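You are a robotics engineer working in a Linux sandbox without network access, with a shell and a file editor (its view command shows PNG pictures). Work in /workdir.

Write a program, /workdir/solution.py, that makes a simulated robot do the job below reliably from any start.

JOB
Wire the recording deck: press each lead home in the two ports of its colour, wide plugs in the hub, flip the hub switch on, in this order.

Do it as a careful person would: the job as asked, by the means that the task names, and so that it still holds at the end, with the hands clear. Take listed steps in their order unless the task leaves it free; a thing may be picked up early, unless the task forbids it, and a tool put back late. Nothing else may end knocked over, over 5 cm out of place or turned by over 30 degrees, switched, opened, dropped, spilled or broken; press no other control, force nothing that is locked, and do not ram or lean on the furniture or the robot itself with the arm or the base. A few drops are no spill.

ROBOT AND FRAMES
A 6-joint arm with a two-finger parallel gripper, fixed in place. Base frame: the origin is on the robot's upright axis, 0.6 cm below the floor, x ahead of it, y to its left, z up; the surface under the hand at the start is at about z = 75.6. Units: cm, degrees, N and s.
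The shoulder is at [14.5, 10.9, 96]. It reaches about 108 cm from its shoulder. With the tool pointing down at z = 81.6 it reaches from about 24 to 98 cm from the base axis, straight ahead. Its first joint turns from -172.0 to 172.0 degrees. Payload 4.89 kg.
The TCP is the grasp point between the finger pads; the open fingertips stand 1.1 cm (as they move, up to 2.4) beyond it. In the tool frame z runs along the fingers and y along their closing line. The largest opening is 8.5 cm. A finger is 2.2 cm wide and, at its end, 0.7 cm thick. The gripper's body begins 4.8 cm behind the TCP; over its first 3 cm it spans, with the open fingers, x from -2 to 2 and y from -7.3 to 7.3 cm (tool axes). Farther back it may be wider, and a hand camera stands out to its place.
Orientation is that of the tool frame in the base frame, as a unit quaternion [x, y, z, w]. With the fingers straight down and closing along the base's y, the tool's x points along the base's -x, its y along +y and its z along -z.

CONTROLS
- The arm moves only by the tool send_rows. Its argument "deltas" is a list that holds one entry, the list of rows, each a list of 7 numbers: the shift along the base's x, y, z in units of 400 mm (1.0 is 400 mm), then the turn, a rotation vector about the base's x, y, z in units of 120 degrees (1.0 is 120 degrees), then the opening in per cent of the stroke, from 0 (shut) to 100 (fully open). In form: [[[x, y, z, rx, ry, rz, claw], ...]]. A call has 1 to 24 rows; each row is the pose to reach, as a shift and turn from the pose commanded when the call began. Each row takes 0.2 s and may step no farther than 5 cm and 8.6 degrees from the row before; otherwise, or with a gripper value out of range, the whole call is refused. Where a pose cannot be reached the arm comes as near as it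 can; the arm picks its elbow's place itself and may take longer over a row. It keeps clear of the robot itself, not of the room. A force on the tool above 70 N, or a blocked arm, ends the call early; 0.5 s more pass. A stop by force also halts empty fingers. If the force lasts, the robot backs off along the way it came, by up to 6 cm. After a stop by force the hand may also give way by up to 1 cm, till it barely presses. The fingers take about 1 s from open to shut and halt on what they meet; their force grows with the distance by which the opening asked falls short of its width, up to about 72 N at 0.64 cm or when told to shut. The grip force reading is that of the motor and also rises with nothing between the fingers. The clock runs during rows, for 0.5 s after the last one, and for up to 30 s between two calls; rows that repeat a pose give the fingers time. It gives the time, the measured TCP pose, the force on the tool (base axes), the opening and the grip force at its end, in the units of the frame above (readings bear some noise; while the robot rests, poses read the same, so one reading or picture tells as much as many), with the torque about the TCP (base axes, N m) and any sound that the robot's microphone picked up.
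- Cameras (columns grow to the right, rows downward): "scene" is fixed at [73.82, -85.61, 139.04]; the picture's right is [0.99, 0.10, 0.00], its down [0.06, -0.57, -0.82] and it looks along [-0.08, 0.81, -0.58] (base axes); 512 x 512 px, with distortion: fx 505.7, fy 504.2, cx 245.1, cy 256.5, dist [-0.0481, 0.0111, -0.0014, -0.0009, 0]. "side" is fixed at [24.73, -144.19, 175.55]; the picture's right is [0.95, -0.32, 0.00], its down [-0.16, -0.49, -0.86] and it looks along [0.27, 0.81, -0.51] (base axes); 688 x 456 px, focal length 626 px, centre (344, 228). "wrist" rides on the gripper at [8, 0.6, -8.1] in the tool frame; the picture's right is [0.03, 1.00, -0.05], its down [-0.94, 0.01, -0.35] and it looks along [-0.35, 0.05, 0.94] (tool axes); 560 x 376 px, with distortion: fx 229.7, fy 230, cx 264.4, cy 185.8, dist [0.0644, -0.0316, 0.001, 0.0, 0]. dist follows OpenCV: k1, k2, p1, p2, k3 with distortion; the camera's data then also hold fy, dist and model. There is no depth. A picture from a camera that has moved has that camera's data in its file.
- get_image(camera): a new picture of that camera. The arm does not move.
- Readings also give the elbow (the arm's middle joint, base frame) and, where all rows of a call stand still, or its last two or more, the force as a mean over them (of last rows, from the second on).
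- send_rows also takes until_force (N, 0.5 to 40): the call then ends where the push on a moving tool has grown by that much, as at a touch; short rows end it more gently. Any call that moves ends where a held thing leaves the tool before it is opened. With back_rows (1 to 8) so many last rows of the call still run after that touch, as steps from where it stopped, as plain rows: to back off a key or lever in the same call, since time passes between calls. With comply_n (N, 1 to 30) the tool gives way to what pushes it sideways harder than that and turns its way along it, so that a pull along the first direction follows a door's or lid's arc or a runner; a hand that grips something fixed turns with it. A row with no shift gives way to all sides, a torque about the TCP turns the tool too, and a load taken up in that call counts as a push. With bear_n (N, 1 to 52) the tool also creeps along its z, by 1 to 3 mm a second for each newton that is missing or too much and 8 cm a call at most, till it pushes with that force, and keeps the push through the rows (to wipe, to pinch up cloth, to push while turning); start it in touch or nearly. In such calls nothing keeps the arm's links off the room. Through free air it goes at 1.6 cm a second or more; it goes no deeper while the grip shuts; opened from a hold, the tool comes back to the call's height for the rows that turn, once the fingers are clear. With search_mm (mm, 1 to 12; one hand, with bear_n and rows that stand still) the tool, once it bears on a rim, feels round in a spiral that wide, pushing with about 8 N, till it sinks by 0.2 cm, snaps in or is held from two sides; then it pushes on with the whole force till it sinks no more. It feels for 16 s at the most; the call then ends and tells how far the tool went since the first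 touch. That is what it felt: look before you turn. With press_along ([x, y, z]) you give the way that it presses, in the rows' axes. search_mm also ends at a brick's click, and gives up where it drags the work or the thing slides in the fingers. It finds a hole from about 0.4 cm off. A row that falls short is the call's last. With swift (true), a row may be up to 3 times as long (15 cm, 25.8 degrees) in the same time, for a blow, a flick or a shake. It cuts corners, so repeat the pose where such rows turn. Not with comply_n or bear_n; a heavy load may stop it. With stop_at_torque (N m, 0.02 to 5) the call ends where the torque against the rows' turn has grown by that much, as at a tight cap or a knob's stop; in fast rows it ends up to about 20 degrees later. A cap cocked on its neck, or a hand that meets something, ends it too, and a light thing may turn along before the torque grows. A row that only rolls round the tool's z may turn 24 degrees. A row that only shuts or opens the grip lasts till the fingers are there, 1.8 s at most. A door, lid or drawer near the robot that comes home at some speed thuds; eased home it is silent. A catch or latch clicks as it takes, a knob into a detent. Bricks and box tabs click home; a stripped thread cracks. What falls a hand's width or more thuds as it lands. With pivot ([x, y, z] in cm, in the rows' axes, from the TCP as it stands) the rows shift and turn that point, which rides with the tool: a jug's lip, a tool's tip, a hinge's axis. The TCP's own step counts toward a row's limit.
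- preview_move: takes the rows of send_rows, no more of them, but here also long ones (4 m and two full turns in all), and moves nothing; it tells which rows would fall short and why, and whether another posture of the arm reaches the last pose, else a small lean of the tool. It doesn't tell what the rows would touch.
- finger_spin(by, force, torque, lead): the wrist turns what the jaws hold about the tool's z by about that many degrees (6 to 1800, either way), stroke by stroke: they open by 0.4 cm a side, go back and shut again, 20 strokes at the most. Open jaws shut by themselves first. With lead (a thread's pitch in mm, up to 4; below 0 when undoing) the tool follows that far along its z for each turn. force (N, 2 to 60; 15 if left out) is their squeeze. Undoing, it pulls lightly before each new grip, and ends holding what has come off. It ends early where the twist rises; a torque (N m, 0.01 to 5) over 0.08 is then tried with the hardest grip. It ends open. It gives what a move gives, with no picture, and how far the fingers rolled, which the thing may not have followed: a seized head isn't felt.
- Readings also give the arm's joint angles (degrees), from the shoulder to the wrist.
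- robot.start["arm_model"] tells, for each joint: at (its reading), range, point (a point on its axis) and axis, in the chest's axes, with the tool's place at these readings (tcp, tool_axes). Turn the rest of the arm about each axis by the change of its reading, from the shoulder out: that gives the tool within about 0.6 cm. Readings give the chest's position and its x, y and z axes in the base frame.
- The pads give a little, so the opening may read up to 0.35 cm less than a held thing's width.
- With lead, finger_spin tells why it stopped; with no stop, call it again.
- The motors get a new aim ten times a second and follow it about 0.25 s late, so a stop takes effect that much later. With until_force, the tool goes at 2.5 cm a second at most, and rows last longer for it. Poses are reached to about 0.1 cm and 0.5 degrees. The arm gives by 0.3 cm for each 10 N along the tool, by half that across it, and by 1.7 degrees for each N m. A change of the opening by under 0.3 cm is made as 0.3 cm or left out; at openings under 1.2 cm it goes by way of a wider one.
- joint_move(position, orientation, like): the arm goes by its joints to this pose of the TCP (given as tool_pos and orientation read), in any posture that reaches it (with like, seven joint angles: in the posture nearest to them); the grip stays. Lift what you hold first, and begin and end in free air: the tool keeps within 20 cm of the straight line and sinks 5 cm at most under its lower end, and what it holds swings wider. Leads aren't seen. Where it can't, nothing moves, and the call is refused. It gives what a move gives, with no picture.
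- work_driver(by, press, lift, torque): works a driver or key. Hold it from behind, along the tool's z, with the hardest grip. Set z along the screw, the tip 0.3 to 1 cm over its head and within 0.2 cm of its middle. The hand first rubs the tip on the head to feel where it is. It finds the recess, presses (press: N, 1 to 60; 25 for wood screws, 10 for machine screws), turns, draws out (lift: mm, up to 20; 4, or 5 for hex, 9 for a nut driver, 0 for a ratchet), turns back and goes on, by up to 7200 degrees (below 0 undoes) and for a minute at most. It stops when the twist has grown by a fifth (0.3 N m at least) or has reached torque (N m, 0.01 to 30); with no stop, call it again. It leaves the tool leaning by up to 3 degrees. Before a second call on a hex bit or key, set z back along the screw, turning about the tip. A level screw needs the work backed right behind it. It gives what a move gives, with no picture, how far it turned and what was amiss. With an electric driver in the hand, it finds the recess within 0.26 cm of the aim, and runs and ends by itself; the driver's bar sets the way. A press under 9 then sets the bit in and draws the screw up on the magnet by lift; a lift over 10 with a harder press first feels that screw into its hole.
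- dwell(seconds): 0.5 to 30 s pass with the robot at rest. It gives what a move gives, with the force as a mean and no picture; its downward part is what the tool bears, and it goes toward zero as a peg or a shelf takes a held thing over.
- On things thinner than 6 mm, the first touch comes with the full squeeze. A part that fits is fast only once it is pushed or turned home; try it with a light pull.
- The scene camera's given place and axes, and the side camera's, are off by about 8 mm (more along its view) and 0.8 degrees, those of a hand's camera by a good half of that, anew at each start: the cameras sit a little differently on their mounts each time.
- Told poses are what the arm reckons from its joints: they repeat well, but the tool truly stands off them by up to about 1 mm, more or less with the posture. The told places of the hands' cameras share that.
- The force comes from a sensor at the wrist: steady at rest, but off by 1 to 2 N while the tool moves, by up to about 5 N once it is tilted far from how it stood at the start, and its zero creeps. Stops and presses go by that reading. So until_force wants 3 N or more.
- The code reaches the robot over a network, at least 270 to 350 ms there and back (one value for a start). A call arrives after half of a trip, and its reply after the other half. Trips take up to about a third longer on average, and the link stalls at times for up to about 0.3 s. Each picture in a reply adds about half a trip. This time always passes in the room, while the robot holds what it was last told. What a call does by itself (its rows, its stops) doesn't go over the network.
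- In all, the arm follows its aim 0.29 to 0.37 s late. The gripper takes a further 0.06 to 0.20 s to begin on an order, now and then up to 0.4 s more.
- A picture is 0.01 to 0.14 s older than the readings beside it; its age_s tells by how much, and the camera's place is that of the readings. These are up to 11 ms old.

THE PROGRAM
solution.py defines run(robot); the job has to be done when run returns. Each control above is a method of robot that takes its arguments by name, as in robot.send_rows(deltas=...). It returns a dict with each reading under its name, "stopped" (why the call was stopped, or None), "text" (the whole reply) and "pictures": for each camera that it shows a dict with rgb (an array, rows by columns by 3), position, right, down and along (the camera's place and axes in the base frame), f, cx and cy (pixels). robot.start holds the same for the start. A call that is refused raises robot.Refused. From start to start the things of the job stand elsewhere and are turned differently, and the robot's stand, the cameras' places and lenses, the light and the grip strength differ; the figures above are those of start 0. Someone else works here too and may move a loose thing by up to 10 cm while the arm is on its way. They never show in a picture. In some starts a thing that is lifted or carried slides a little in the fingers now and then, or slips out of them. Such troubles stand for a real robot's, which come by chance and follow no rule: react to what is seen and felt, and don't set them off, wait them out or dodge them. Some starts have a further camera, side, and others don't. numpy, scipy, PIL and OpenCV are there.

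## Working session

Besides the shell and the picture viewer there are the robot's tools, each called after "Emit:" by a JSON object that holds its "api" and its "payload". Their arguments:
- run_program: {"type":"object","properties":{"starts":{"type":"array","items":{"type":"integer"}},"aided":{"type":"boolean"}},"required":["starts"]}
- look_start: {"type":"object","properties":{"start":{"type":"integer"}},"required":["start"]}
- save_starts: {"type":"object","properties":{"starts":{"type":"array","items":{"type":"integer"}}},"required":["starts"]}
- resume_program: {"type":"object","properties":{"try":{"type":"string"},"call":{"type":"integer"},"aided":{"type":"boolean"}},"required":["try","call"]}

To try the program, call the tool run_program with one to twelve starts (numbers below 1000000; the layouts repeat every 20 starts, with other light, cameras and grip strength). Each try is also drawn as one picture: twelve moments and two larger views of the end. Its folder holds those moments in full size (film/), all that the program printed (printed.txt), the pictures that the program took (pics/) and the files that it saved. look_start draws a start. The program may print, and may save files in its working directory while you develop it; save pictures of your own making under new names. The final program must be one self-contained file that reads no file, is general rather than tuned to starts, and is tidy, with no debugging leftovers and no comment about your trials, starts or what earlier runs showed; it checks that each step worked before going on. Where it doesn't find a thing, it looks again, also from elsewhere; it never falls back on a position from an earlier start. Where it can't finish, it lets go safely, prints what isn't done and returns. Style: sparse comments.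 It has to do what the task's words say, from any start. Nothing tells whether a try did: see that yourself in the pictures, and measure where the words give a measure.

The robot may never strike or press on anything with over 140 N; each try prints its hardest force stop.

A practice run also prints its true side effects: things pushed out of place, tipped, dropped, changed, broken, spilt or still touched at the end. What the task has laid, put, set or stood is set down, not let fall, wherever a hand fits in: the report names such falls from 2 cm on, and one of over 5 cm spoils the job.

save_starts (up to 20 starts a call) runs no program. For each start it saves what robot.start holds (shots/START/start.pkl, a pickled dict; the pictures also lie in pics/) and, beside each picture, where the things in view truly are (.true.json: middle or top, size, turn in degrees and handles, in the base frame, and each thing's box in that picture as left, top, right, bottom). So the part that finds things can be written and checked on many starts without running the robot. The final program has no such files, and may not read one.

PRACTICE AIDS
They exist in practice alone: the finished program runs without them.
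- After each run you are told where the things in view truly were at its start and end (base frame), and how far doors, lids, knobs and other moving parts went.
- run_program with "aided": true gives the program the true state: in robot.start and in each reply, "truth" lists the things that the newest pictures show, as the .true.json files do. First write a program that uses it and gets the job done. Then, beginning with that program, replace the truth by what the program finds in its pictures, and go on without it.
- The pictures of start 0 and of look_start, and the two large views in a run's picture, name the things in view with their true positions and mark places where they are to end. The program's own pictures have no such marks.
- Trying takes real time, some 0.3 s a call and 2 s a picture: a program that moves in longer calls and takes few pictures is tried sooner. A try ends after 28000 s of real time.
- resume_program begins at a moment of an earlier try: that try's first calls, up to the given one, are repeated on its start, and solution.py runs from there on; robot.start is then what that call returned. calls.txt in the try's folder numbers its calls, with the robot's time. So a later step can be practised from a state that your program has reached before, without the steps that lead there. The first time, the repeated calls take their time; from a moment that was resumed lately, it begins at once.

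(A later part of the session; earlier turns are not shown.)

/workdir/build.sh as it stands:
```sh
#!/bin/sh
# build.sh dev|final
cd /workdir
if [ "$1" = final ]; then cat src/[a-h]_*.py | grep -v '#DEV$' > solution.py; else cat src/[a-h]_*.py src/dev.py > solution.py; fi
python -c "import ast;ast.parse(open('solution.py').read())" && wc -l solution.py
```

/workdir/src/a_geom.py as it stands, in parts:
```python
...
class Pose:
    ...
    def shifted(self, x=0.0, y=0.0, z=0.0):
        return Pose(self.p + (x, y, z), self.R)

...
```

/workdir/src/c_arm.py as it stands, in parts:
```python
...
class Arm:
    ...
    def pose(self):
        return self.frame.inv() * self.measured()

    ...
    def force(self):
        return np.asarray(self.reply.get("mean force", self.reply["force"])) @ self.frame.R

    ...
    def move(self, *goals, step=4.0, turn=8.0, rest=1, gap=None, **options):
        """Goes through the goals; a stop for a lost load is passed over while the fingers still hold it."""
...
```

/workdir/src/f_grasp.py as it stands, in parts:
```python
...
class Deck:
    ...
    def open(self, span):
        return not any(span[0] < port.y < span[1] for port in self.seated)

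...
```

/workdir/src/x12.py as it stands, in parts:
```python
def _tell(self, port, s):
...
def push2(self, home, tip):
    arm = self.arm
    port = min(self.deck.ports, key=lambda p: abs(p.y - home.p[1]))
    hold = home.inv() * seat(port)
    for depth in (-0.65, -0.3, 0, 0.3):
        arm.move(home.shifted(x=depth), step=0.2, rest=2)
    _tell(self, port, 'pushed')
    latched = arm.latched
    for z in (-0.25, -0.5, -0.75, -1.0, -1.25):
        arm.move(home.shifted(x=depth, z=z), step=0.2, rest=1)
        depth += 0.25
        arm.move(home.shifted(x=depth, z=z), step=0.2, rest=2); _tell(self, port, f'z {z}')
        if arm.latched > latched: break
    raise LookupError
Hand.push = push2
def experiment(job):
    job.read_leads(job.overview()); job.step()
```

View /workdir/tmp/a.png

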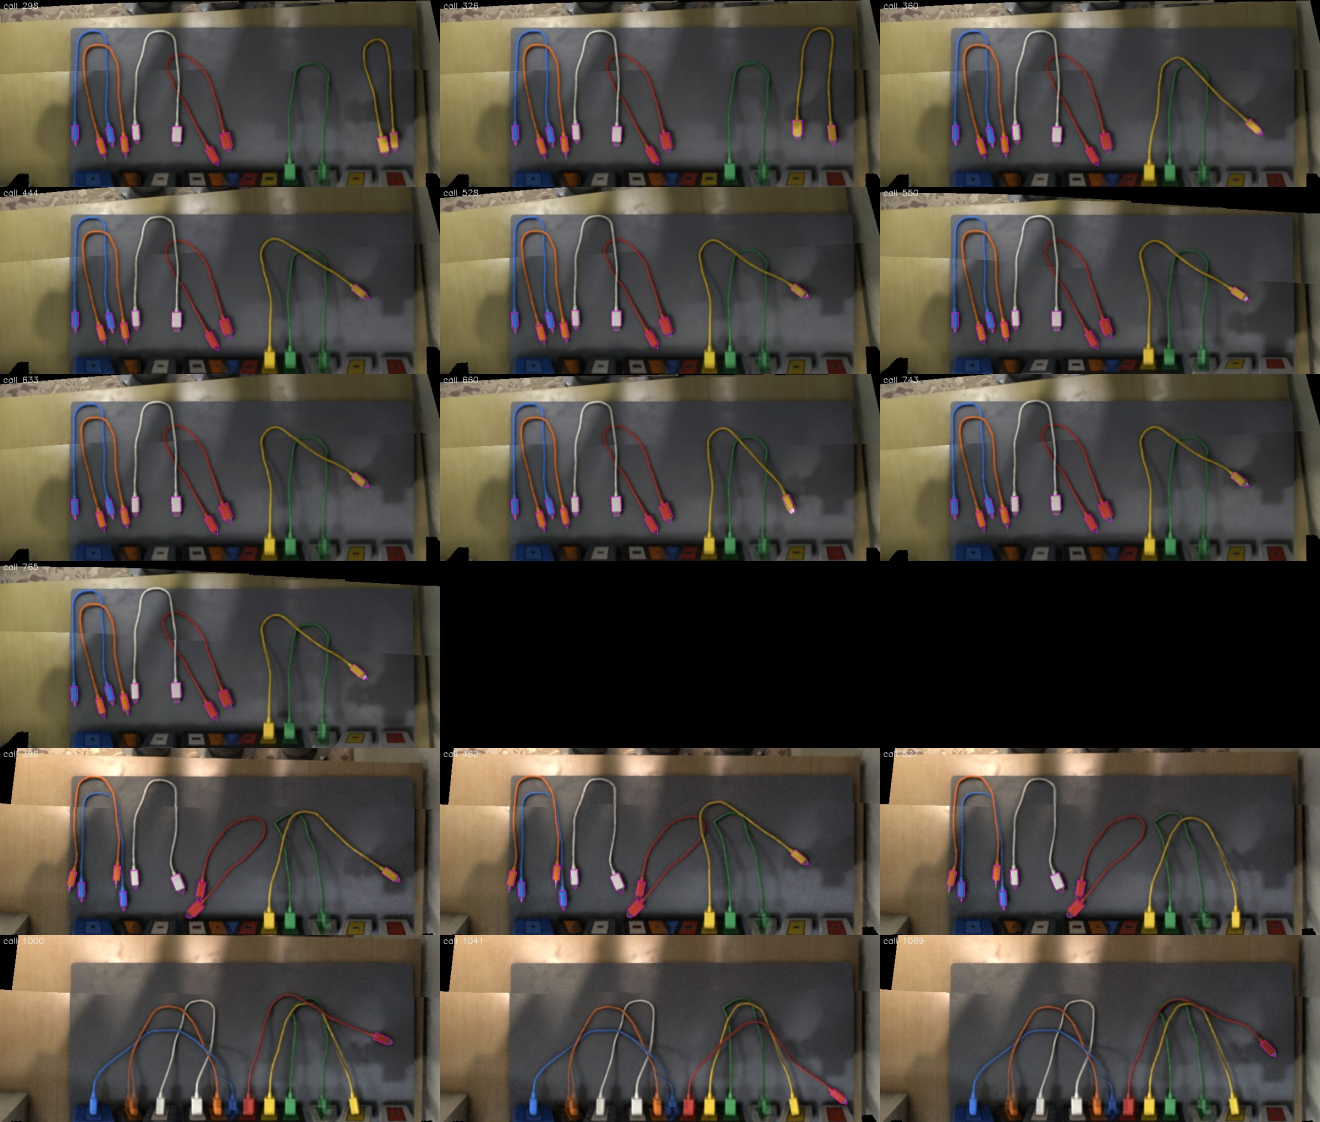

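```bash
cd /workdir && cat runs/027_start3/printed.txt | cut -c1-120 | head -24; python - <<'E'
s=open('src/x12.py').read()
a=s.index("    for depth in (-0.65"); b=s.index("    raise LookupError")
open('src/x14.py','w').write(s[:a]+'''    latched = arm.latched
    def go(x, y, z):
        arm.move(home.shifted(x, y, z), step=0.1, rest=2)
        d = arm.pose.p - home.p
        return f'{d[0]:.2f}:{-arm.force[0]:.1f}'
    for y, z in ((0, 0), (-0.12, 0), (0.12, 0), (0, -0.2), (0, 0.2)):
        out = []
        for x in np.arange(-0.7, 0.3, 0.15):
            out.append(go(x, y, z))
            if arm.force[0] < -5.5: break
        print('in', y, z, *out); _tell(self, port, '   ')
        print('   out', *[go(x - k, y, z) for k in (0.2, 0.4, 0.6, 0.8)]); go(-1.2, y, z)
    depth = -0.1
    go(-0.4, 0, 0)
    for z in (-0.25, -0.5, -0.75, -1.0, -1.25):
        go(depth, 0, z); depth += 0.2; go(depth, 0, z); _tell(self, port, f'z {z}')
        if arm.latched > latched: break
    else: print('   out', *[go(depth - k, 0, 0) for k in (0.2, 0.4, 0.6, 0.8, 1, 1.2)])
'''+s[b:])
E
python mkres.py x14 1 031_start17:360
```

```text
pushed t35.4 [-1.17  0.07  2.33] [-3.  0. -2.] P -2 1.29  plug [-1.95  0.03  2.39] yaw 1 tilt 0 ref -1.33
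relaxed t37.5 [-1.23  0.11  2.32] [ 0. -1. -1.] P -1 1.29  plug [-2.02  0.1   2.39] yaw 1 tilt 0 ref -1.33
regrip t40.9 [-2.34 -0.15  0.87] [ 3. -3. 12.] P -6 1.09  plug [-2.52 -0.39  0.39] yaw 31 tilt 0 ref -1.33
lean 0 t44.1 [-2.33 -0.13  0.85] [-9. -8. 42.] P -12 1.12  plug [-2.52 -0.39  0.39] yaw 31 tilt 0 ref -1.33
lean -3 t46.5 [-2.33 -0.13  0.8 ] [-11.  -8.  41.] P -5 1.12  plug [-2.52 -0.39  0.39] yaw 31 tilt 0 ref -1.33
lean -6 t49.2 [-2.29 -0.16  0.81] [-10.  -8.  41.] P -1 0.87  plug [-2.52 -0.39  0.39] yaw 31 tilt 0 ref -1.33
lean -9 t51.8 [-2.29 -0.13  0.8 ] [-9. -9. 41.] P 1 0.84  plug [-2.52 -0.39  0.39] yaw 31 tilt 0 ref -1.33
lean -12 t54.3 [-2.28 -0.14  0.79] [-10.  -8.  42.] P 1 0.84  plug [-2.52 -0.39  0.39] yaw 31 tilt 0 ref -1.33
lean -15 t56.9 [-2.28 -0.13  0.8 ] [-9. -8. 42.] P 5 0.84  plug [-2.52 -0.39  0.39] yaw 31 tilt 0 ref -1.33
lean -18 t59.4 [-2.28 -0.13  0.79] [-9. -7. 42.] P 4 0.87  plug [-2.52 -0.39  0.39] yaw 31 tilt 0 ref -1.33
EXC
1925 solution.py
```

Emit:
{"api": "resume_program", "payload": {"try": "031_start17", "call": 359, "aided": true}}

```text
start 17: the program ran to its end; ended at 926 s after 96 calls; force stops 0; side effects: rd yellow b is still touched; picture: runs/035_start17/film.png
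truly, at the start (base frame, cm): red lead middle [67.0, 9.1, 76.4]; wide red plug middle [74.3, 16.2, 76.6], turned -69.0 degrees; narrow red plug middle [77.3, 14.1, 76.6], turned -49.0 degrees; yellow lead middle [59.8, 44.1, 76.4]; wide yellow plug middle [71.5, 43.4, 76.6], turned -108.0 degrees; narrow yellow plug middle [69.1, 41.5, 76.6], turned -81.0 degrees; green lead middle [69.5, -6.7, 76.6]; wide green plug middle [80.5, -2.0, 76.6], turned -79.0 degrees; narrow green plug middle [80.0, -9.6, 76.6], turned -83.0 degrees; white lead middle [64.3, 22.7, 76.4]; wide white plug middle [74.6, 27.4, 76.6], turned -84.0 degrees; narrow white plug middle [75.7, 19.4, 76.6], turned -90.0 degrees; orange lead middle [65.5, -2.8, 76.4]; round orange plug middle [74.1, 5.2, 76.7], turned -49.0 degrees; round orange plug middle [76.3, 0.0, 76.7], turned -58.0 degrees; blue lead middle [62.8, 31.7, 76.4]
truly, at the end (base frame, cm): red lead middle [67.6, 9.3, 76.4]; wide red plug middle [75.1, 16.5, 76.6], turned -64.0 degrees; narrow red plug middle [77.8, 14.2, 76.6], turned -52.0 degrees; yellow lead middle [66.0, 30.9, 77.7]; wide yellow plug middle [78.1, 25.2, 78.5], turned 99.0 degrees; narrow yellow plug middle [74.0, 40.5, 78.6], turned 100.0 degrees; green lead middle [66.3, 30.4, 77.4]; wide green plug middle [77.5, 28.5, 78.5], turned 99.0 degrees; narrow green plug middle [76.3, 34.5, 78.5], turned 96.0 degrees; white lead middle [65.1, 2.2, 76.5]; wide white plug middle [75.4, 7.4, 76.6], turned -81.0 degrees; narrow white plug middle [76.2, 0.1, 76.6], turned -77.0 degrees; orange lead middle [69.2, -7.3, 76.5]; round orange plug middle [79.1, -1.5, 76.7], turned -73.0 degrees; round orange plug middle [80.1, -5.6, 76.7], turned -64.0 degrees;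 blue lead middle [67.3, -9.8, 76.4]
in 0 0 -0.66:1.3 -0.61:2.6 -0.50:5.0 -0.45:7.7
    t12.9 [-1.19 -0.01  2.35] [-8. -1.  1.] P 6 1.28  plug [-1.86  0.01  2.52] yaw 0 tilt 0 ref -1.42
   out -0.47:2.0 -0.69:0.9 -0.90:0.5 -1.03:0.5
in -0.12 0 -0.74:0.5 -0.63:2.3 -0.52:5.4 -0.50:7.0
    t30.0 [-1.24 -0.12  2.34] [-7. -0.  0.] P 5 1.28  plug [-1.97 -0.07  2.52] yaw 0 tilt 0 ref -1.42
   out -0.51:3.3 -0.62:1.2 -0.80:0.4 -1.03:0.3
in 0.12 0 -0.74:0.6 -0.63:2.1 -0.55:5.7
    t45.2 [-1.29  0.13  2.34] [-6. -1.  1.] P 5 1.28  plug [-2.04  0.15  2.52] yaw 0 tilt 0 ref -1.42
   out -0.64:1.0 -0.84:0.5 -1.07:0.4 -1.26:0.3
in 0 -0.2 -0.74:0.7 -0.68:2.9 -0.51:4.7 -0.47:7.2
    t61.9 [-1.2  -0.05  2.32] [-7. -1.  5.] P 6 1.28  plug [-1.86  0.01  2.52] yaw 0 tilt 0 ref -1.42
   out -0.48:2.4 -0.63:0.7 -0.90:0.2 -1.13:0.1
in 0 0.2 -0.76:0.6 -0.59:0.7 -0.58:3.5 -0.50:7.3
    t79.0 [-1.25 -0.03  2.55] [-7. -1.  0.] P 4 1.28  plug [-1.96  0.03  2.72] yaw 0 tilt 0 ref -1.32
   out -0.53:1.1 -0.70:0.8 -0.85:0.4 -1.06:0.3
z -0.25 t95.6 [-0.91 -0.04  2.36] [-9. -0.  4.] P 5 1.28  plug [-1.66 -0.02  2.52] yaw -1 tilt -1 ref -1.22
z -0.5 t99.9 [-0.61 -0.03  2.33] [-9. -1. 10.] P 9 1.28  plug [-1.35  0.02  2.52] yaw -1 tilt 0 ref -1.01
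z -0.75 t4.0 [-0.49 -0.01  2.3 ] [-11.  -0.  14.] P 13 1.28  plug [-1.15 -0.02  2.42] yaw -1 tilt 0 ref -0.91
z -1.0 t8.2 [-0.27  0.    2.29] [-12.  -0.  17.] P 11 1.28  plug [-0.94  0.05  2.42] yaw -1 tilt 0 ref -0.79
z -1.25 t12.4 [-0.01 -0.01  2.26] [-12.  -1.  22.] P 15 1.28  plug [-0.74  0.01  2.42] yaw -1 tilt 1 ref -0.60
   out 0.68:-0.3 0.37:1.6 0.28:0.6 0.07:0.2 -0.16:0.6 -0.31:0.2
EXC
```

```bash
cd /workdir && ls && wc -l src/*.py && cat build.sh && cat src/c_arm.py
```

```text
build.sh
e1.py
e2.py
e3.py
e4.py
e5.py
e6.py
e7.py
ed.py
hd.py
hs.py
lv.py
mkres.py
pf.py
pics
pu.py
rd.sh
rp.py
runs
shots
sm.py
solution.py
src
src_015
src_018
src_026
start0
t1.py
t10.py
t11.py
t12.py
t13.py
t14.py
t15.py
t16.py
t17.py
t2.py
t3.py
t4.py
t5.py
t6.py
t7.py
t8.py
t9.py
tmp
tools.py
tr.py
   104 src/a_geom.py
    51 src/b_deck.py
    94 src/c_arm.py
   212 src/d_ports.py
    95 src/dev.py
   336 src/e_plugs.py
   286 src/f_grasp.py
    94 src/f_plan.py
   653 src/g_job.py
    47 src/x1.py
    39 src/x10.py
     9 src/x11.py
    27 src/x12.py
    29 src/x13.py
    36 src/x14.py
    22 src/x2.py
    34 src/x3.py
    29 src/x4.py
    22 src/x5.py
     6 src/x6.py
    35 src/x7.py
    26 src/x8.py
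    44 src/x9.py
  2330 total
#!/bin/sh
# build.sh dev|final
cd /workdir
if [ "$1" = final ]; then cat src/[a-h]_*.py | grep -v '#DEV$' > solution.py; else cat src/[a-h]_*.py src/dev.py > solution.py; fi
python -c "import ast;ast.parse(open('solution.py').read())" && wc -l solution.py


TOOL_DOWN = np.diag([-1.0, 1.0, -1.0])
STROKE = 8.52


def attitude(yaw=0.0, lean=0.0, roll=0.0):
    """Tool axes; with a lean the fingers point toward the ports and the hand stays back."""
    return rot("z", yaw) @ rot("x", roll) @ rot("y", -lean) @ TOOL_DOWN


class Arm:
    """The robot's controls, with all poses in one working frame."""

    def __init__(self, robot):
        self.robot = robot
        self.frame = Pose()
        self.reply = robot.start
        self.aim = self.home = self.measured()
        self.gap = robot.start["opening"]
        self.told_mount = self.aim.inv() * View(robot.start["pictures"]["wrist"]).told
        self.mount_fix = Pose()
        self.latched = 0

    def measured(self):
        return Pose(self.reply["tool_pos"], Rotation.from_quat(self.reply["orientation"]).as_matrix())

    @property
    def pose(self):
        return self.frame.inv() * self.measured()

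    @property
    def force(self):
        return np.asarray(self.reply.get("mean force", self.reply["force"])) @ self.frame.R

    @property
    def mount(self):
        return self.told_mount * self.mount_fix

    @property
    def holding(self):
        return self.gap == 0 and self.reply["opening"] > 0.02

    def heard(self, sound):
        return sound in str(self.reply.get("heard"))

    def listen(self, reply):
        """Counts the plugs that are fast: each snaps as it goes home and pops as it comes loose."""
        sounds = str(reply.get("heard"))
        self.latched += sounds.count("snap") - sounds.count("pop")
        return reply

    def send(self, poses, **options):
        """Runs through the poses, a row each; tells whether the call was stopped."""
        poses = [self.frame * pose for pose in poses]
        for first in range(0, len(poses), 24):
            part = poses[first:first + 24]
            rows = [[*(pose.p - self.aim.p) / 40,
                     *Rotation.from_matrix(pose.R @ self.aim.R.T).as_rotvec(degrees=True) / 120,
                     np.clip(100 * self.gap / STROKE, 0, 100)] for pose in part]
            self.reply = self.listen(self.robot.send_rows(deltas=[np.array(rows).tolist()], **options))
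            self.aim = part[-1]
            if self.reply["stopped"]:
                self.aim = self.measured()
                return True
        return False

    def move(self, *goals, step=4.0, turn=8.0, rest=1, gap=None, **options):
        """Goes through the goals; a stop for a lost load is passed over while the fingers still hold it."""
        if gap is not None:
            self.gap = gap
        here, poses = self.frame.inv() * self.aim, []
        for goal in goals:
            poses += between(here, goal, step, turn)
            here = goal
        stopped = self.send(poses + [here] * rest, **options)
        if stopped and poses and self.holding and "left the tool" in self.reply["stopped"]:
            done = np.argmin([np.linalg.norm(p.p - self.pose.p) + np.linalg.norm(p.R - self.pose.R) for p in poses])
            return self.move(*poses[done + 1:], step=1.01 * step, turn=1.01 * turn, rest=max(rest, 1), **options)
        return stopped

    def picture(self, camera):
        return View(self.listen(self.robot.get_image(camera=camera))["pictures"][camera])

    def look(self):
        self.aim = self.measured()
        view = self.picture("wrist")
        view.gap = self.reply["opening"]
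        return self.place(view)

    def place(self, view):
        view.pose = self.frame.inv() * view.told * self.mount_fix
        mask_fingers(view, view.pose * self.mount.inv(), view.gap)
        return view
```

```bash
cd /workdir && cat src/g_job.py
```

```text
CARRY_Z = 4.4
CARRY_X = -8.0
CLEAR_Z = 6.0
TRAVEL_Z = 10.5
HANGING_Z = 29.0
TURNING_Y = 19.0
PROBE_FORCE, PRESS_FORCE = 8.0, 26.0
SLEEVE_GAP = 0.8
WALL_ROLL = 5.0
SLIDER_TOP = 7.0
ROUNDS = 60
MISREADINGS = (LookupError, ValueError, cv2.error)
# Stations for looking: the camera's place and the tool's lean.
OVERVIEW = [(-17, y, 22, -21) if k % 2 else (-14, y, 21, 0) for k, y in enumerate(np.linspace(-28, 24, 7))]
WIDE_SEARCH = [(-23, y, 24, -21) for y in (24, 8, -9, -26, -38)] + [(-10, y, 22, 0) for y in (-36, -19, -2, 15)]
LAYING_X = -4.5
# For laying a loop down: the share of the way back, and the height of the fingertips.
LAYING_PATH = [(0, HANGING_Z - SHUT_REACH), (0, 22), (0.14, 20.5), (0.37, 18), (0.65, 14), (0.88, 7), (0.96, 4)]
NEAREST_WRIST, HAND_LENGTH = 32.0, 26.6
GLANCES = ((0, 0, 0), (0, -8, -6), (-6, 6, -3), (6, 0, 4))


def mask_fixtures(view, deck):
    """Leaves in the view's free area only what may show loose leads."""
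    mask = np.zeros(view.clear.shape, np.uint8)
    solids = [lattice((0.05, 7), (y, y + 4), (0, 7)).reshape(-1, 3) for y in range(-32, 32, 4)]
    solids += [seat(port)(part) for port in deck.seated for part in plug_parts(port.kind, 0.15)[:2]]
    for corners in solids:
        if ((corners - view.pose.p) @ view.pose.R[:, 2]).min() > 1:
            paint(view, corners, mask)
    view.free = view.clear * (1 - mask)
    return view


def best_fit(plug, views, spread, changes):
    """The best of several fits that begin at these changes of the plug's pose."""
    fits = [fit_plug(plug._replace(pose=plug.pose * change), views, plug.pose, spread) for change in changes]
    fits = [fit._replace(score=fit.score * coverage(fit, views, body_points(fit.kind)) ** 0.5) for fit in fits]
    return max(fits, key=lambda fit: fit.score - 0.15 * np.linalg.norm(fit.pose.p - plug.pose.p))


class Hand:
    """The moves that the job is made of."""

    def __init__(self, arm, deck):
        self.arm, self.deck = arm, deck

    def route(self, goal, **options):
        """Goes to the goal, by way of the deck's middle where the hand would sweep the wall."""
        here = self.arm.pose
        turn = heading(goal) - heading(here)
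        if abs(turn) < 150 and all(self.deck.fits(pose, 2, WALL_Y + 0.5) for pose in between(here, goal, 2, 8)):
            return self.arm.move(goal, **options)
        first, last = (pose.shifted(y=min(TURNING_Y - pose.p[1], 0)) for pose in (here, goal))
        halfway = Pose((first.p + last.p) / 2, attitude(heading(here) + turn / 2))
        return self.arm.move(first, halfway, last, goal, **options)

    def rise(self):
        """Takes the empty hand up, opening on the way; if a cord holds it back, it goes down and opens wider."""
        arm, here = self.arm, self.arm.pose
        if not self.deck.fits(here, arm.gap, WALL_Y - 0.5):
            here = Pose(here.p, rot("x", WALL_ROLL) @ here.R)
        for gap in (None, 3, 6) if here.p[2] < TRAVEL_Z - 1 else ():
            if gap:
                arm.move(here.shifted(z=0.5), step=0.5, rest=4, gap=gap, until_force=6)
            clear = here.shifted(z=max(CLEAR_Z - here.p[2], 0))
            if not (arm.move(clear, step=1, rest=0, until_force=8)
                    or arm.move(here.shifted(z=TRAVEL_Z - here.p[2]), step=1, rest=0, until_force=8,
                                gap=max(arm.gap, 4.5 * self.deck.fits(clear, 4.5, WALL_Y + 0.5)))):
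                break
            note('   rise stopped', self.arm.force, extra(self.arm.reply)) #DEV

    def look_from(self, stations):
        self.rise()
        if abs(stations[0][1] - self.arm.pose.p[1]) > abs(stations[-1][1] - self.arm.pose.p[1]):
            stations = stations[::-1]
        views = []
        for *place, lean in stations:
            self.route(Pose(place, attitude(0, lean)) * Pose(-self.arm.mount.p), step=4.9, rest=2, gap=STROKE)
            views.append(self.arm.look())
        return views

    def descend(self, tool, gap, leeway, landing=None, to_touch=False):
        """Brings the open fingers down round something; False if they land too high."""
        arm = self.arm
        if landing:
            if not self.descend(landing, 0, 0.3):
                return False
            stopped = arm.move(tool.shifted(z=landing.p[2] - tool.p[2]), step=0.3, until_force=6)
            arm.move(gap=gap, rest=4)
        else:
            self.route(tool.shifted(z=5.5), gap=gap, rest=0 if arm.gap < gap + 3.5 else 3)
            stopped = arm.move(tool.shifted(z=1.2), step=0.5, rest=0, until_force=6)
        if not (stopped or arm.move(tool, step=0.25, until_force=5)) and to_touch:
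            arm.move(tool.shifted(z=-0.35), step=0.1, until_force=3)
        note('   landed', arm.pose.p - tool.p, extra(arm.reply)) #DEV
        return arm.pose.p[2] - tool.p[2] < leeway

    def shut(self):
        """Shuts the fingers; True if they hold something."""
        self.arm.move(gap=0, rest=3)
        note('   shut', self.arm.reply['opening'], self.arm.reply['gripper_force'], extra(self.arm.reply)) #DEV
        if not self.arm.holding:
            self.release()
        return self.arm.holding

    def carry(self, goal):
        """Takes what is held to the goal, low over the deck; False if it snags or slips out."""
        here = self.arm.pose
        lifted = here.shifted(x=min(CARRY_X + 2 - here.p[0], 0), z=max(goal.p[2] - here.p[2], 0))
        stopped = (self.arm.move(lifted, step=0.5, rest=0, until_force=9)
                   or self.route(goal, step=2, rest=2, until_force=9))
        note('   carried', self.arm.force, self.arm.reply['opening'], extra(self.arm.reply)) #DEV
        return not stopped

    def release(self):
        self.arm.move(gap=max(self.arm.reply["opening"] + 0.7, 1.3), rest=3)

    def lower(self, height):
        """Sets what is held down on the deck right below and lets go."""
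        here = self.arm.pose
        self.arm.move(here.shifted(z=height - here.p[2]), step=0.4, until_force=5)
        self.release()

    def let_go(self):
        if self.arm.holding:
            self.lower(SHUT_REACH + 0.2)
        self.rise()

    def lay_loop(self, lead, place, goal):
        """Lifts a lead by the bend held at this place and lays it at the goal, plugs first.

        A crossed lead is turned round; its bend is then let go tilted, so that the cord isn't wrung."""
        arm, gripped = self.arm, self.arm.pose
        top = gripped.shifted(*(lead.ends.mean(0) - place.p)[:2] / 2, HANGING_Z - gripped.p[2])
        top.p[1] = min(top.p[1], max(gripped.p[1], TURNING_Y))
        if arm.move(top, step=2, rest=0, until_force=7) and np.linalg.norm(arm.force) > 3:
            note('   snagged', arm.pose.p, arm.force, extra(arm.reply)) #DEV
            arm.move(gripped.shifted(z=2), step=1)
            self.lower(gripped.p[2] + 0.2)
            return
        turned = self.deck.crossed(lead, place)
        note('   up', arm.reply['opening'], arm.force, 'flip', turned, extra(arm.reply)) #DEV
        hold = hand_at((0, 0), 0, heading(place.inv() * gripped) + 180 * turned, 0)
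        while goal[1] > 0 and not self.deck.fits(Pose(goal) * hold, PINCH_GAP):
            goal = goal - (0, 0.5, 0)
        room = (np.linalg.norm(arm.frame(goal)[:2]) - NEAREST_WRIST) / HAND_LENGTH
        tilt = rot("y", -turned * np.degrees(np.arcsin(np.clip(room, 0, 0.85))))
        path = [Pose((LAYING_X + share * (goal[0] - LAYING_X), goal[1], z), tilt) * hold for share, z in LAYING_PATH]
        arm.move(top, step=1.5, rest=0)
        self.route(Pose(path[0].p - (4, 0, 0), hold.R), step=2.2, rest=0)
        arm.move(path[0], step=0.8, turn=5, rest=4)
        arm.move(*path[1:], step=1.3, rest=0)
        note('   laid', arm.pose.p - path[-1].p, arm.reply['opening'], arm.reply['joint angles'][3], extra(arm.reply)) #DEV
        if turned:
            self.release()
            arm.move(arm.pose * Pose((0, 0, -4)), Pose(goal + (0, 0, TRAVEL_Z + 2), hold.R), step=1, rest=0)
        else:
            arm.move(Pose(goal + (0, 0, 1.2)) * hold, step=1.3, rest=0)
            self.lower(SHUT_REACH + 0.2)

    def push(self, home, tip):
        """Feels the tip in, then pushes once briskly and further by steps; True if the plug has entered.

        It stops where the light deck gives way instead of the port."""
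        arm, onset, last = self.arm, None, 0
        depth = max(arm.pose.p[0] - home.p[0] + 0.1, 0.15 - tip)
        for _ in range(14):
            stopped = arm.move(home.shifted(x=depth), step=0.2, rest=2)
            reached, force = arm.pose.p[0] - home.p[0], -arm.force[0]
            note(f'      {depth:.2f}', arm.pose.p - home.p, arm.force, arm.reply['opening'], extra(arm.reply)) #DEV
            if arm.heard("snap") or force > PRESS_FORCE or reached > 0.7:
                break
            if stopped or (force > PROBE_FORCE and reached < max(0.22 - tip, -0.85)):
                return False
            if onset is None and force > 4 and reached > -0.58:
                onset = max(reached - force / 30, -0.72)
                depth = onset + 0.8
                arm.move(home.shifted(x=onset, z=-0.25), step=0.2, rest=2)
                arm.send([home.shifted(x=x, z=-0.25) for x in (onset + 1.4, depth, depth)])
                note(f'      jab {onset:.2f}', arm.pose.p - home.p, arm.force, extra(arm.reply)) #DEV
                if arm.heard("snap"):
                    break
            elif onset is not None and force > 3:
                if reached > onset + 0.7 and force < last + 3:
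                    break
                last = force
            depth += np.clip(0.25 - reached, 0.25, 0.35)
        return True

    def press(self, port, hold, search):
        """Brings the held plug before its port and pushes it in; True if it has entered."""
        arm, roll = self.arm, 0
        if not self.deck.admits(port, hold, 0.4):
            return False
        for _ in range(3):
            home = seat(port) * Pose(R=rot("x", roll)) * hold.inv()
            before = home.shifted(x=-port.kind.tip - 0.4)
            above = before.shifted(x=-0.3, z=max(arm.pose.p[2] - before.p[2], 0))
            if not arm.move(above, before, step=0.5, until_force=5):
                break
            note('   blocked', arm.pose.p - before.p, arm.force, extra(arm.reply)) #DEV
            roll = by_wall(port) * min(roll + 2 + 8 * abs(before.p[1] - arm.pose.p[1]), 7)
        else:
            return False
        if search:
            arm.move(rest=3, bear_n=9, search_mm=6, press_along=arm.frame.R[:, 0].tolist())
            arm.aim = arm.measured()
            note('   search', arm.pose.p - home.p, arm.force, arm.reply['opening'], extra(arm.reply, 100)) #DEV
            if arm.heard("snap"):
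                return True
            home = home.shifted(0, *(arm.pose.p - home.p)[1:])
        return self.push(home, port.kind.tip)

    def lever(self, port, middle):
        """Presses home the held plug, its middle at this place; tells whether it is left in its port.

        The fingers take its rear end, or its sleeve, and tip forward while their ends pin the light
        deck down. If it doesn't snap in, it is pulled at, and laid down if it comes."""
        arm, latched = self.arm, self.arm.latched
        width, wide = arm.reply["opening"], 2.9 if abs(port.y) < HUB_HALF else 4
        place = Pose((*middle[:2], PORT_Z), rotvec((arm.pose.R[2, 1], 0, 0))) * Pose((0, 0, -PORT_Z))
        edge = Pose((-PAD_HALF, 0, SHUT_REACH))

        def stance(x, z, lean=0.0):
            return place * Pose((x, 0, z), attitude(0, lean)) * edge.inv()

        def tips():
            return place.inv()(arm.pose(edge.p))

        for x, gap, bearing in ((-0.65, width - 0.3, 1.4), (-1.9, SLEEVE_GAP, 2.1), (-0.4, 0, 2.1)):
            aside = -0.6 * by_wall(port)
            arm.move(arm.pose.shifted(y=aside), step=0.2, gap=wide, rest=2)
            tell(self, port, 'open') #DEV
            arm.move(*(stance(x, z).shifted(y=aside) for z in (max(tips()[2], 0.3), 0.1)), step=0.4, turn=4, until_force=8)
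            tell(self, port, 'down') #DEV
            arm.move(stance(x, 0), gap=gap, rest=4)
            tell(self, port, f'shut {gap:.2f} {arm.reply["opening"]} {arm.reply["gripper_force"]}') #DEV
            if gap == SLEEVE_GAP:
                arm.move(stance(x, 0.2), stance(x + 1.1, 0.2), step=0.1, until_force=5)
                x = tips()[0] - 0.15
            elif arm.reply["opening"] < width - 0.08:
                self.release()
                return False
            for lean in range(0, -19, -3):
                arm.move(stance(x + 0.15, 0, lean).shifted(z=-bearing), step=0.3, turn=1.5, rest=2)
                note(f'      lever {lean}', tips(), arm.force, leverage(arm), extra(arm.reply)) #DEV
                if arm.latched > latched:
                    arm.move(arm.pose, gap=width + 0.7, rest=2)
                    arm.move(stance(x - 0.1, 0.4), step=0.4, turn=4, rest=0)
                    return True
                if arm.force[0] < -PRESS_FORCE:
                    break
            tell(self, port, 'end') #DEV
        arm.move(stance(x, 0).shifted(z=-bearing), stance(x, 0.2), step=0.4, turn=3)
        tell(self, port, 'reversed') #DEV
        if arm.move(stance(x - 2.2, 0.2), step=0.15, until_force=7):
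            self.release()
            return True
        self.carry(Pose((-11, min(port.y, 25), 0.5), attitude(0, -22)) * edge.inv())
        self.lower(arm.pose.p[2] - 0.4)
        return False


class Job(Hand):
    """Looks the deck over, does one step, and so on, until every plug is seen in its port."""

    def __init__(self, arm, deck):
        super().__init__(arm, deck)
        self.setbacks, self.fumbles, self.shifts, self.levels = (Counter() for _ in range(4))
        self.tried, self.stuck, self.laid = [], set(), set()
        self.views, self.tops, self.plugs, self.leads = [], {}, [], []

    def overview(self):
        """Looks the deck over, and keeps the frame on it if it has slid."""
        arm, deck = self.arm, self.deck
        places = lattice(0, [port.y for port in deck.ports], PORT_Z)
        for glance in (None, *GLANCES, None):
            views = self.look_from(OVERVIEW)
            shift, agreeing = deck_shift(views, places)
            if agreeing >= 4:
                deck.frame = arm.frame = arm.frame * shift
                if agreeing >= 9 or abs(shift(places) - places).max() < 0.3:
                    return [read_colours(arm.place(view)) for view in views]
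            elif glance:
                rough = sight_deck(arm, glance)
                deck.frame = arm.frame = rough.shifted(z=arm.frame.p[2] - rough.p[2])
        raise LookupError("the deck is out of sight")

    def plug_at(self, port, views):
        """The plug that the views show in this port, or None."""
        body = body_points(port.kind)
        views = sorted(views, key=lambda v: abs(v.pose.p[1] - port.y) - 30 * seen(v, seat(port)(body)).mean())[:3]
        plug = best_fit(Plug(port.colour, port.kind, seat(port), 0), views, (0.6, 0.08, 0.05, 2, 2, 2),
< truncated lines 297-347 >
...s = find_plugs(self.views, self.tops, self.deck.vacant)
        colours = sorted({port.colour for port in self.deck.vacant})
        self.leads = [lead for c in colours if (lead := find_lead(c, self.tops[c], self.plugs))]
        return len(self.leads) == len(colours)

    def grasp_for(self, plug, port, close=(), seen_as=None):
        others = [other for other in self.plugs if other is not plug]
        return plan_grasp(seen_as or plug, port, others, [*close, *self.views], self.deck, self.tried)

    def options(self, lead):
        """The lead's loose plugs, each with a cost, its port and its grasp, the best first."""
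        ports = sorted((port for port in self.deck.vacant if port.colour == lead.colour), key=lambda p: p.y)
        options, crossing = [], 0.9 if self.deck.crossed(lead) else 4
        for plug in sorted(lead.plugs, key=lambda plug: plug.pose.p[1]):
            port = next(port for port in ports if port.kind == plug.kind)
            ports.remove(port)
            grasp = self.grasp_for(plug, port)
            cost = grasp.cost + 0.01 * abs(plug.pose.p[1] - port.y) + 0.5 * self.setbacks[port]
            if not grasp.firm:
                cost += 0.5 * free_spots(plug.colour, plug.pose.p, self.leads, self.tops, self.deck)[1][0]
            for mate in (other for other in lead.plugs if other is not plug):
                before, after = plug.pose.p[1] - mate.pose.p[1], port.y - mate.pose.p[1]
                cost += grasp.firm * (3 * ramp(abs(after), 3.5, 1.5) + (before * after < 0) * crossing
                                      + 0.08 * max(abs(after) - 18, 0))
            note(f'   {plug.kind.name}', plug.pose.p, f'{plug.pose.yaw:.0f} score {plug.score:.2f} grasp {grasp.cost:.1f} cost {cost:.1f}') #DEV
            if grasp.cost < 6:
                options.append((cost, plug, port, grasp))
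        return sorted(options, key=lambda option: option[0])

    def pick(self, plug, port, grasp):
        """Looks again from close by and grips the plug; returns it with the grasp used, or None."""
        arm = self.arm
        self.route(grasp.tool.shifted(z=TRAVEL_Z - grasp.tool.p[2]), gap=4.5, rest=0)
        arm.move(grasp.tool.shifted(z=5.5), step=2, rest=2)
        close = mask_fixtures(read_colours(arm.look()), self.deck)
        again = best_fit(plug, [close], (0.4, 0.4, 0.03, 1, 1, 12), [Pose()])
        note('   close', (plug.pose.inv() * again.pose).p, round(again.pose.yaw - plug.pose.yaw), round(again.score, 2)) #DEV
        if again.score < 0.2:
            return None
        grasp = self.grasp_for(plug, port, [close], again)
        if not grasp.tool:
            return None
        show_grasp(self, again, grasp, close) #DEV
        leeway = 0.45 if grasp.on_body else 0.25
        if self.descend(grasp.tool, grasp.gap + 0.05, leeway, grasp.landing, not grasp.on_body) and self.shut():
            return again, grasp
        return None

    def lay_aside(self, plug, gripped):
        """Lays the plug down in a free place, pointing at the ports as far as the wrist allows."""
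        hold = plug.pose.inv() * gripped
        level = plug.pose.p[2] - on_ground(plug.pose.p)[2]
        spots = free_spots(plug.colour, plug.pose.p, self.leads, self.tops, self.deck)[0]
        for spot, share in product(spots, (1, 0.7, 0.4, 0)):
            turn = -share * plug.pose.yaw
            tool = Pose((*spot[:2], level), rot("z", turn) @ plug.pose.R) * hold
            if abs(heading(gripped) + turn) < 175 and self.deck.fits(tool, 2.4):
                note('   aside', spot[:2], share) #DEV
                self.carry(tool.shifted(z=CARRY_Z - 1))
                break
        self.lower(gripped.p[2] + 0.05)

    def held(self, plug, hold):
        """The plug's pose in the tool frame, corrected if a new picture shows that it has slid."""
        view = read_colours(self.arm.look())
        plug = plug._replace(pose=self.arm.pose * hold)
        kept = best_fit(plug, [view], (0.08, 0.05, 0.03, 1, 1.5, 2), [Pose()])
        slid = best_fit(plug, [view], (0.3, 0.05, 0.05, 1, 1.5 if plug.colour == "white" else 3, 2),
                        [Pose((x, 0, 0)) for x in (0, -0.6, 0.6)])
        fit = slid if slid.score > max(kept.score + 0.05, 0.4) else kept
        show_held(self, kept, hold, slid, view) #DEV
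        return centred(fit.pose, self.arm.pose)

    def wire(self, plug, port, grasp):
        """One go at a plug: it ends in its port or on the deck. True if that was the plan."""
        arm = self.arm
        picked = self.pick(plug, port, grasp)
        if not picked:
            return False
        (plug, grasp), gripped = picked, arm.pose
        askew = abs(arm.reply["opening"] - 2 * plug.kind.half_width) > min(0.06 + 0.015 * self.setbacks[port], 0.15)
        if grasp.landing:
            arm.move(gripped.shifted(*-2.2 * direction(plug.pose.yaw), 0.3), step=0.4, rest=0, until_force=6)
        if askew or not grasp.firm:
            self.lay_aside(plug, gripped)
            return not grasp.firm
        hold = centred(plug.pose, gripped)
        waiting = Pose((CARRY_X, min(port.y, 25), CARRY_Z)) * hold.inv()
        if not self.carry(waiting) or arm.reply["opening"] < 0.8:
            self.lower(gripped.p[2])
            return False
        latched = arm.latched
        for search in (False, True):
            hold = self.held(plug, hold)
            if self.press(port, hold, search) or arm.move(arm.pose.shifted(x=-2.5), step=0.4, until_force=11):
                if arm.latched > latched:
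                    self.deck.seated.add(port)
                    arm.move(arm.pose)
                    self.release()
                elif arm.reply["opening"] > 1:
                    self.secure(port, arm.pose(hold.p))
                else:
                    break
                return port in self.deck.seated
            arm.move(waiting, step=1, rest=2)
        self.lay_aside(plug, gripped)
        return False

    def pinch(self, lead, wish):
        """Grips the cord near where the wish costs least; returns that place, or None."""
        x, y, _ = lead.cord[wish(lead.cord).argmin()]
        close = read_colours(self.look_from([(min(x, -11), min(y, 24), 19, -18)])[0])
        cost, place, tool, gap = plan_pinch(lead, wish, close, self.deck, self.tried)
        note(f'   pinch {cost:.1f}', np.array([x, y]), *((place.p, round(place.yaw), round(heading(tool))) if tool else ())) #DEV
        if cost > 4:
            return None
        show_pinch(tool, close, gap) #DEV
        self.tried.append(tool)
        return place if self.descend(tool, gap, 0.5, to_touch=True) and self.shut() else None

    def relocate(self, lead, middle, leeway):
        """Moves a whole lead, by the bend of its loop, to about this y."""
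        reach = distance_to(lead.ends, lead.cord)
        bend = reach[reach < LOOP_LENGTH + 3].max()
        goal = loop_place(lead.colour, middle, leeway, self.tops)
        note(f'  -> move {lead.colour}', goal[:2]) #DEV
        self.shifts[lead.colour] += 1
        self.fumbles[lead.colour] = 0
        self.laid.add(lead.colour)
        place = self.pinch(lead, lambda points: 0.6 * abs(distance_to(lead.ends, points) - bend))
        if place:
            self.lay_loop(lead, place, goal)
        return bool(place)

    def tug(self, lead):
        """Draws an end that can't be made out or reached into the open, by its cord."""
        note(f'  -> tug {lead.colour}') #DEV
        self.laid.discard(lead.colour)
        place = self.pinch(lead, lambda points: 0.2 * abs(distance_to(lead.ends, points) - 6))
        if place:
            gripped = self.arm.pose
            end = lead.ends[distance_to(place.p[None], lead.ends).argmin()]
            for spot in free_spots(lead.colour, end, self.leads, self.tops, self.deck)[0]:
                tool = gripped.shifted(*(spot - end)[:2])
                if self.deck.fits(tool, PINCH_GAP):
                    self.carry(tool.shifted(z=CARRY_Z))
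                    break
            self.lower(gripped.p[2] + 0.05)
        return bool(place)

    def advance(self, lead, piled):
        """Does the next step toward wiring this lead; True if it went as planned."""
        options, span = self.options(lead), self.deck.span(lead.colour)
        if not self.deck.begun(lead.colour) and self.shifts[lead.colour] < 4 + self.setbacks[lead.colour] / 2:
            easy, hidden = sum(grasp.cost < 1 for *_, grasp in options) == 2, len(lead.plugs) < 2
            if hidden and lead.colour in self.laid:
                return self.tug(lead)
            awkward = hidden or self.deck.crossed(lead) or self.fumbles[lead.colour] > 1
            if remote(lead.lane, span) > 0.75 or awkward or (piled and not easy and self.deck.open(span)):
                near_end = span[abs(span - lead.lane.mean()).argmin()]
                return self.relocate(lead, span.mean() if self.deck.open(span) else near_end, 8)
        if not options:
            return self.tug(lead)
        _, plug, port, grasp = options[0]
        note(f'  -> {plug.kind.name} {plug.colour} to {port.y:.1f}') #DEV
        if self.wire(plug, port, grasp):
            return True
        self.setbacks[port] += 1
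        self.fumbles[port.colour] += 1
        self.tried.append(grasp.tool)
        return False

    def step(self):
        leads = self.leads
        levels = np.array([self.levels[lead.colour] for lead in leads])
        efforts = np.array([1 + 0.5 * self.shifts[lead.colour] + (lead.cord[:, 1].max() > 28) for lead in leads])
        lead, berth = plan_work(leads, levels, efforts, self.deck)
        if berth is None:
            done = self.advance(lead, any(touch(lead, other) > 0.5 for other in leads if other is not lead))
        else:
            done = self.relocate(lead, berth, 2.5)
        if done:
            self.levels[lead.colour] = max(self.levels.values(), default=0) + 1
        else:
            note('   FAILED') #DEV
            self.setbacks[lead.colour] += 1

    def work(self):
        """Looks the deck over and does one step; True once there is nothing left to wire."""
        views = self.overview()
        note(f'round {len(_D.get("frames", ()))} call {ncalls()} t {self.arm.reply["time"]:.0f} seated {len(self.deck.seated)} latched {self.arm.latched} slid {self.deck.slid:.1f}') #DEV
        keep_state(self) #DEV
        if not self.check_seats(views):
            return False
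        in_sight = self.read_leads(views)
        show_round(self, views, self.plugs) #DEV
        if self.deck.slid > 2.5 + 0.15 * self.shifts["deck"]:
            self.shifts["deck"] += 1
            self.draw_back()
            return False
        if not self.deck.vacant:
            return True
        if not in_sight:
            self.read_leads(views + [read_colours(view) for view in self.look_from(WIDE_SEARCH)])
        if not self.leads:
            raise LookupError("no loose lead is in sight")
        self.step()
        return False

    def wire_all(self):
        mishaps = 0
        for _ in range(ROUNDS):
            if _ > DEV_ROUNDS: return False #DEV
            try:
                if self.work():
                    return True
            except (*MISREADINGS, self.arm.robot.Refused):
                note(_tb.format_exc()) #DEV
                mishaps += 1
                if mishaps > 3:
                    raise
                self.let_go()
        return False

    def find_slider(self):
        """The middle of the red slider on top of the hub, or None."""
        cells = lattice(np.arange(1, 6.5, CELL), np.arange(-HUB_HALF, HUB_HALF, CELL), SLIDER_TOP - 0.2)
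        views = []
        for stations in ([(-2, y, 23, -10) for y in (0, -12)], [(-6, y, 26, 0) for y in (-6, 6)]):
            views += [read_colours(view) for view in self.look_from(stations)]
            blobs, count = ndimage.label(hull(views, cells, lambda v: v.member["red"]) > 0.5)
            sizes = np.bincount(blobs.ravel())[1:]
            if count and sizes.max() > 50:
                note('  slider', cells[blobs == sizes.argmax() + 1].mean(0), sizes) #DEV
                return cells[blobs == sizes.argmax() + 1].mean(0)
        return None

    def switch_on(self):
        arm = self.arm
        first = slider = self.find_slider()
        for force in (12, 25, 40):
            if slider is None:
                break
            beside = Pose((slider[0], slider[1] + 2.2, SLIDER_TOP - 1.2 + SHUT_REACH), attitude())
            arm.move(beside.shifted(z=4), gap=0, rest=5)
            arm.move(beside, step=0.5, until_force=5)
            arm.move(beside.shifted(y=first[1] - slider[1] - 5.5), step=0.2, until_force=force)
            note('  pushed', arm.pose.p - beside.p, arm.force, extra(arm.reply)) #DEV
            arm.move(arm.pose.shifted(y=0.6))
            slider = self.find_slider()
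            if slider is not None and first[1] - slider[1] > 2:
                return True
        return False


def read_ports(arm):
    """Surveys the deck from close by; its ports, or None unless all twelve are made out."""
    places, views = survey(arm)
    if len(places) != PORT_COUNT:
        return None
    middle = Pose((0, places[3:9, 1].mean(), 0))
    arm.frame = arm.frame * middle
    views = [read_colours(arm.place(view)) for view in views]
    ports = []
    for place in middle.inv()(places):
        colour = label_colour(views, place)
        ports.append(Port(colour, LEADS[colour][int(abs(place[1]) > HUB_HALF)], place[1]))
    return ports if len({(port.colour, abs(port.y) > HUB_HALF) for port in ports}) == PORT_COUNT else None


def sight_deck(arm, glance):
    """A rough frame for the deck, as seen from high above."""
    arm.move(arm.frame.inv() * arm.home * Pose(glance), rest=2, gap=STROKE)
    return find_deck([arm.picture("scene"), arm.picture("wrist")])


def locate(arm):
    """Sets the arm's frame on the deck and returns the deck, looking from elsewhere if need be."""
    for glance in GLANCES:
        arm.frame, arm.mount_fix = sight_deck(arm, glance), Pose()
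        if ports := read_ports(arm):
            return Deck(arm.frame, ports)
    return None


def run(robot):
    arm = Arm(robot)
    deck = locate(arm)
    if not deck:
        print("Not done: the ports could not be made out; no lead is wired and the hub is off.")
        return
    job, switched = Job(arm, deck), False
    register(job) #DEV
    try:
        switched = job.wire_all() and job.switch_on()
        if switched and arm.latched < PORT_COUNT:
            job.wire_all()
    except (*MISREADINGS, robot.Refused) as trouble:
        print("Stopped:", trouble)
        note(_tb.format_exc()) #DEV
    job.let_go()
    for port in deck.vacant:
        print(f"Not done: a {port.kind.name} {port.colour} plug is not in its port.")
    if arm.latched < len(deck.seated):
        print("Not done: a plug has not snapped home.")
    if not switched:
        print("Not done: the hub is not switched on.")
```

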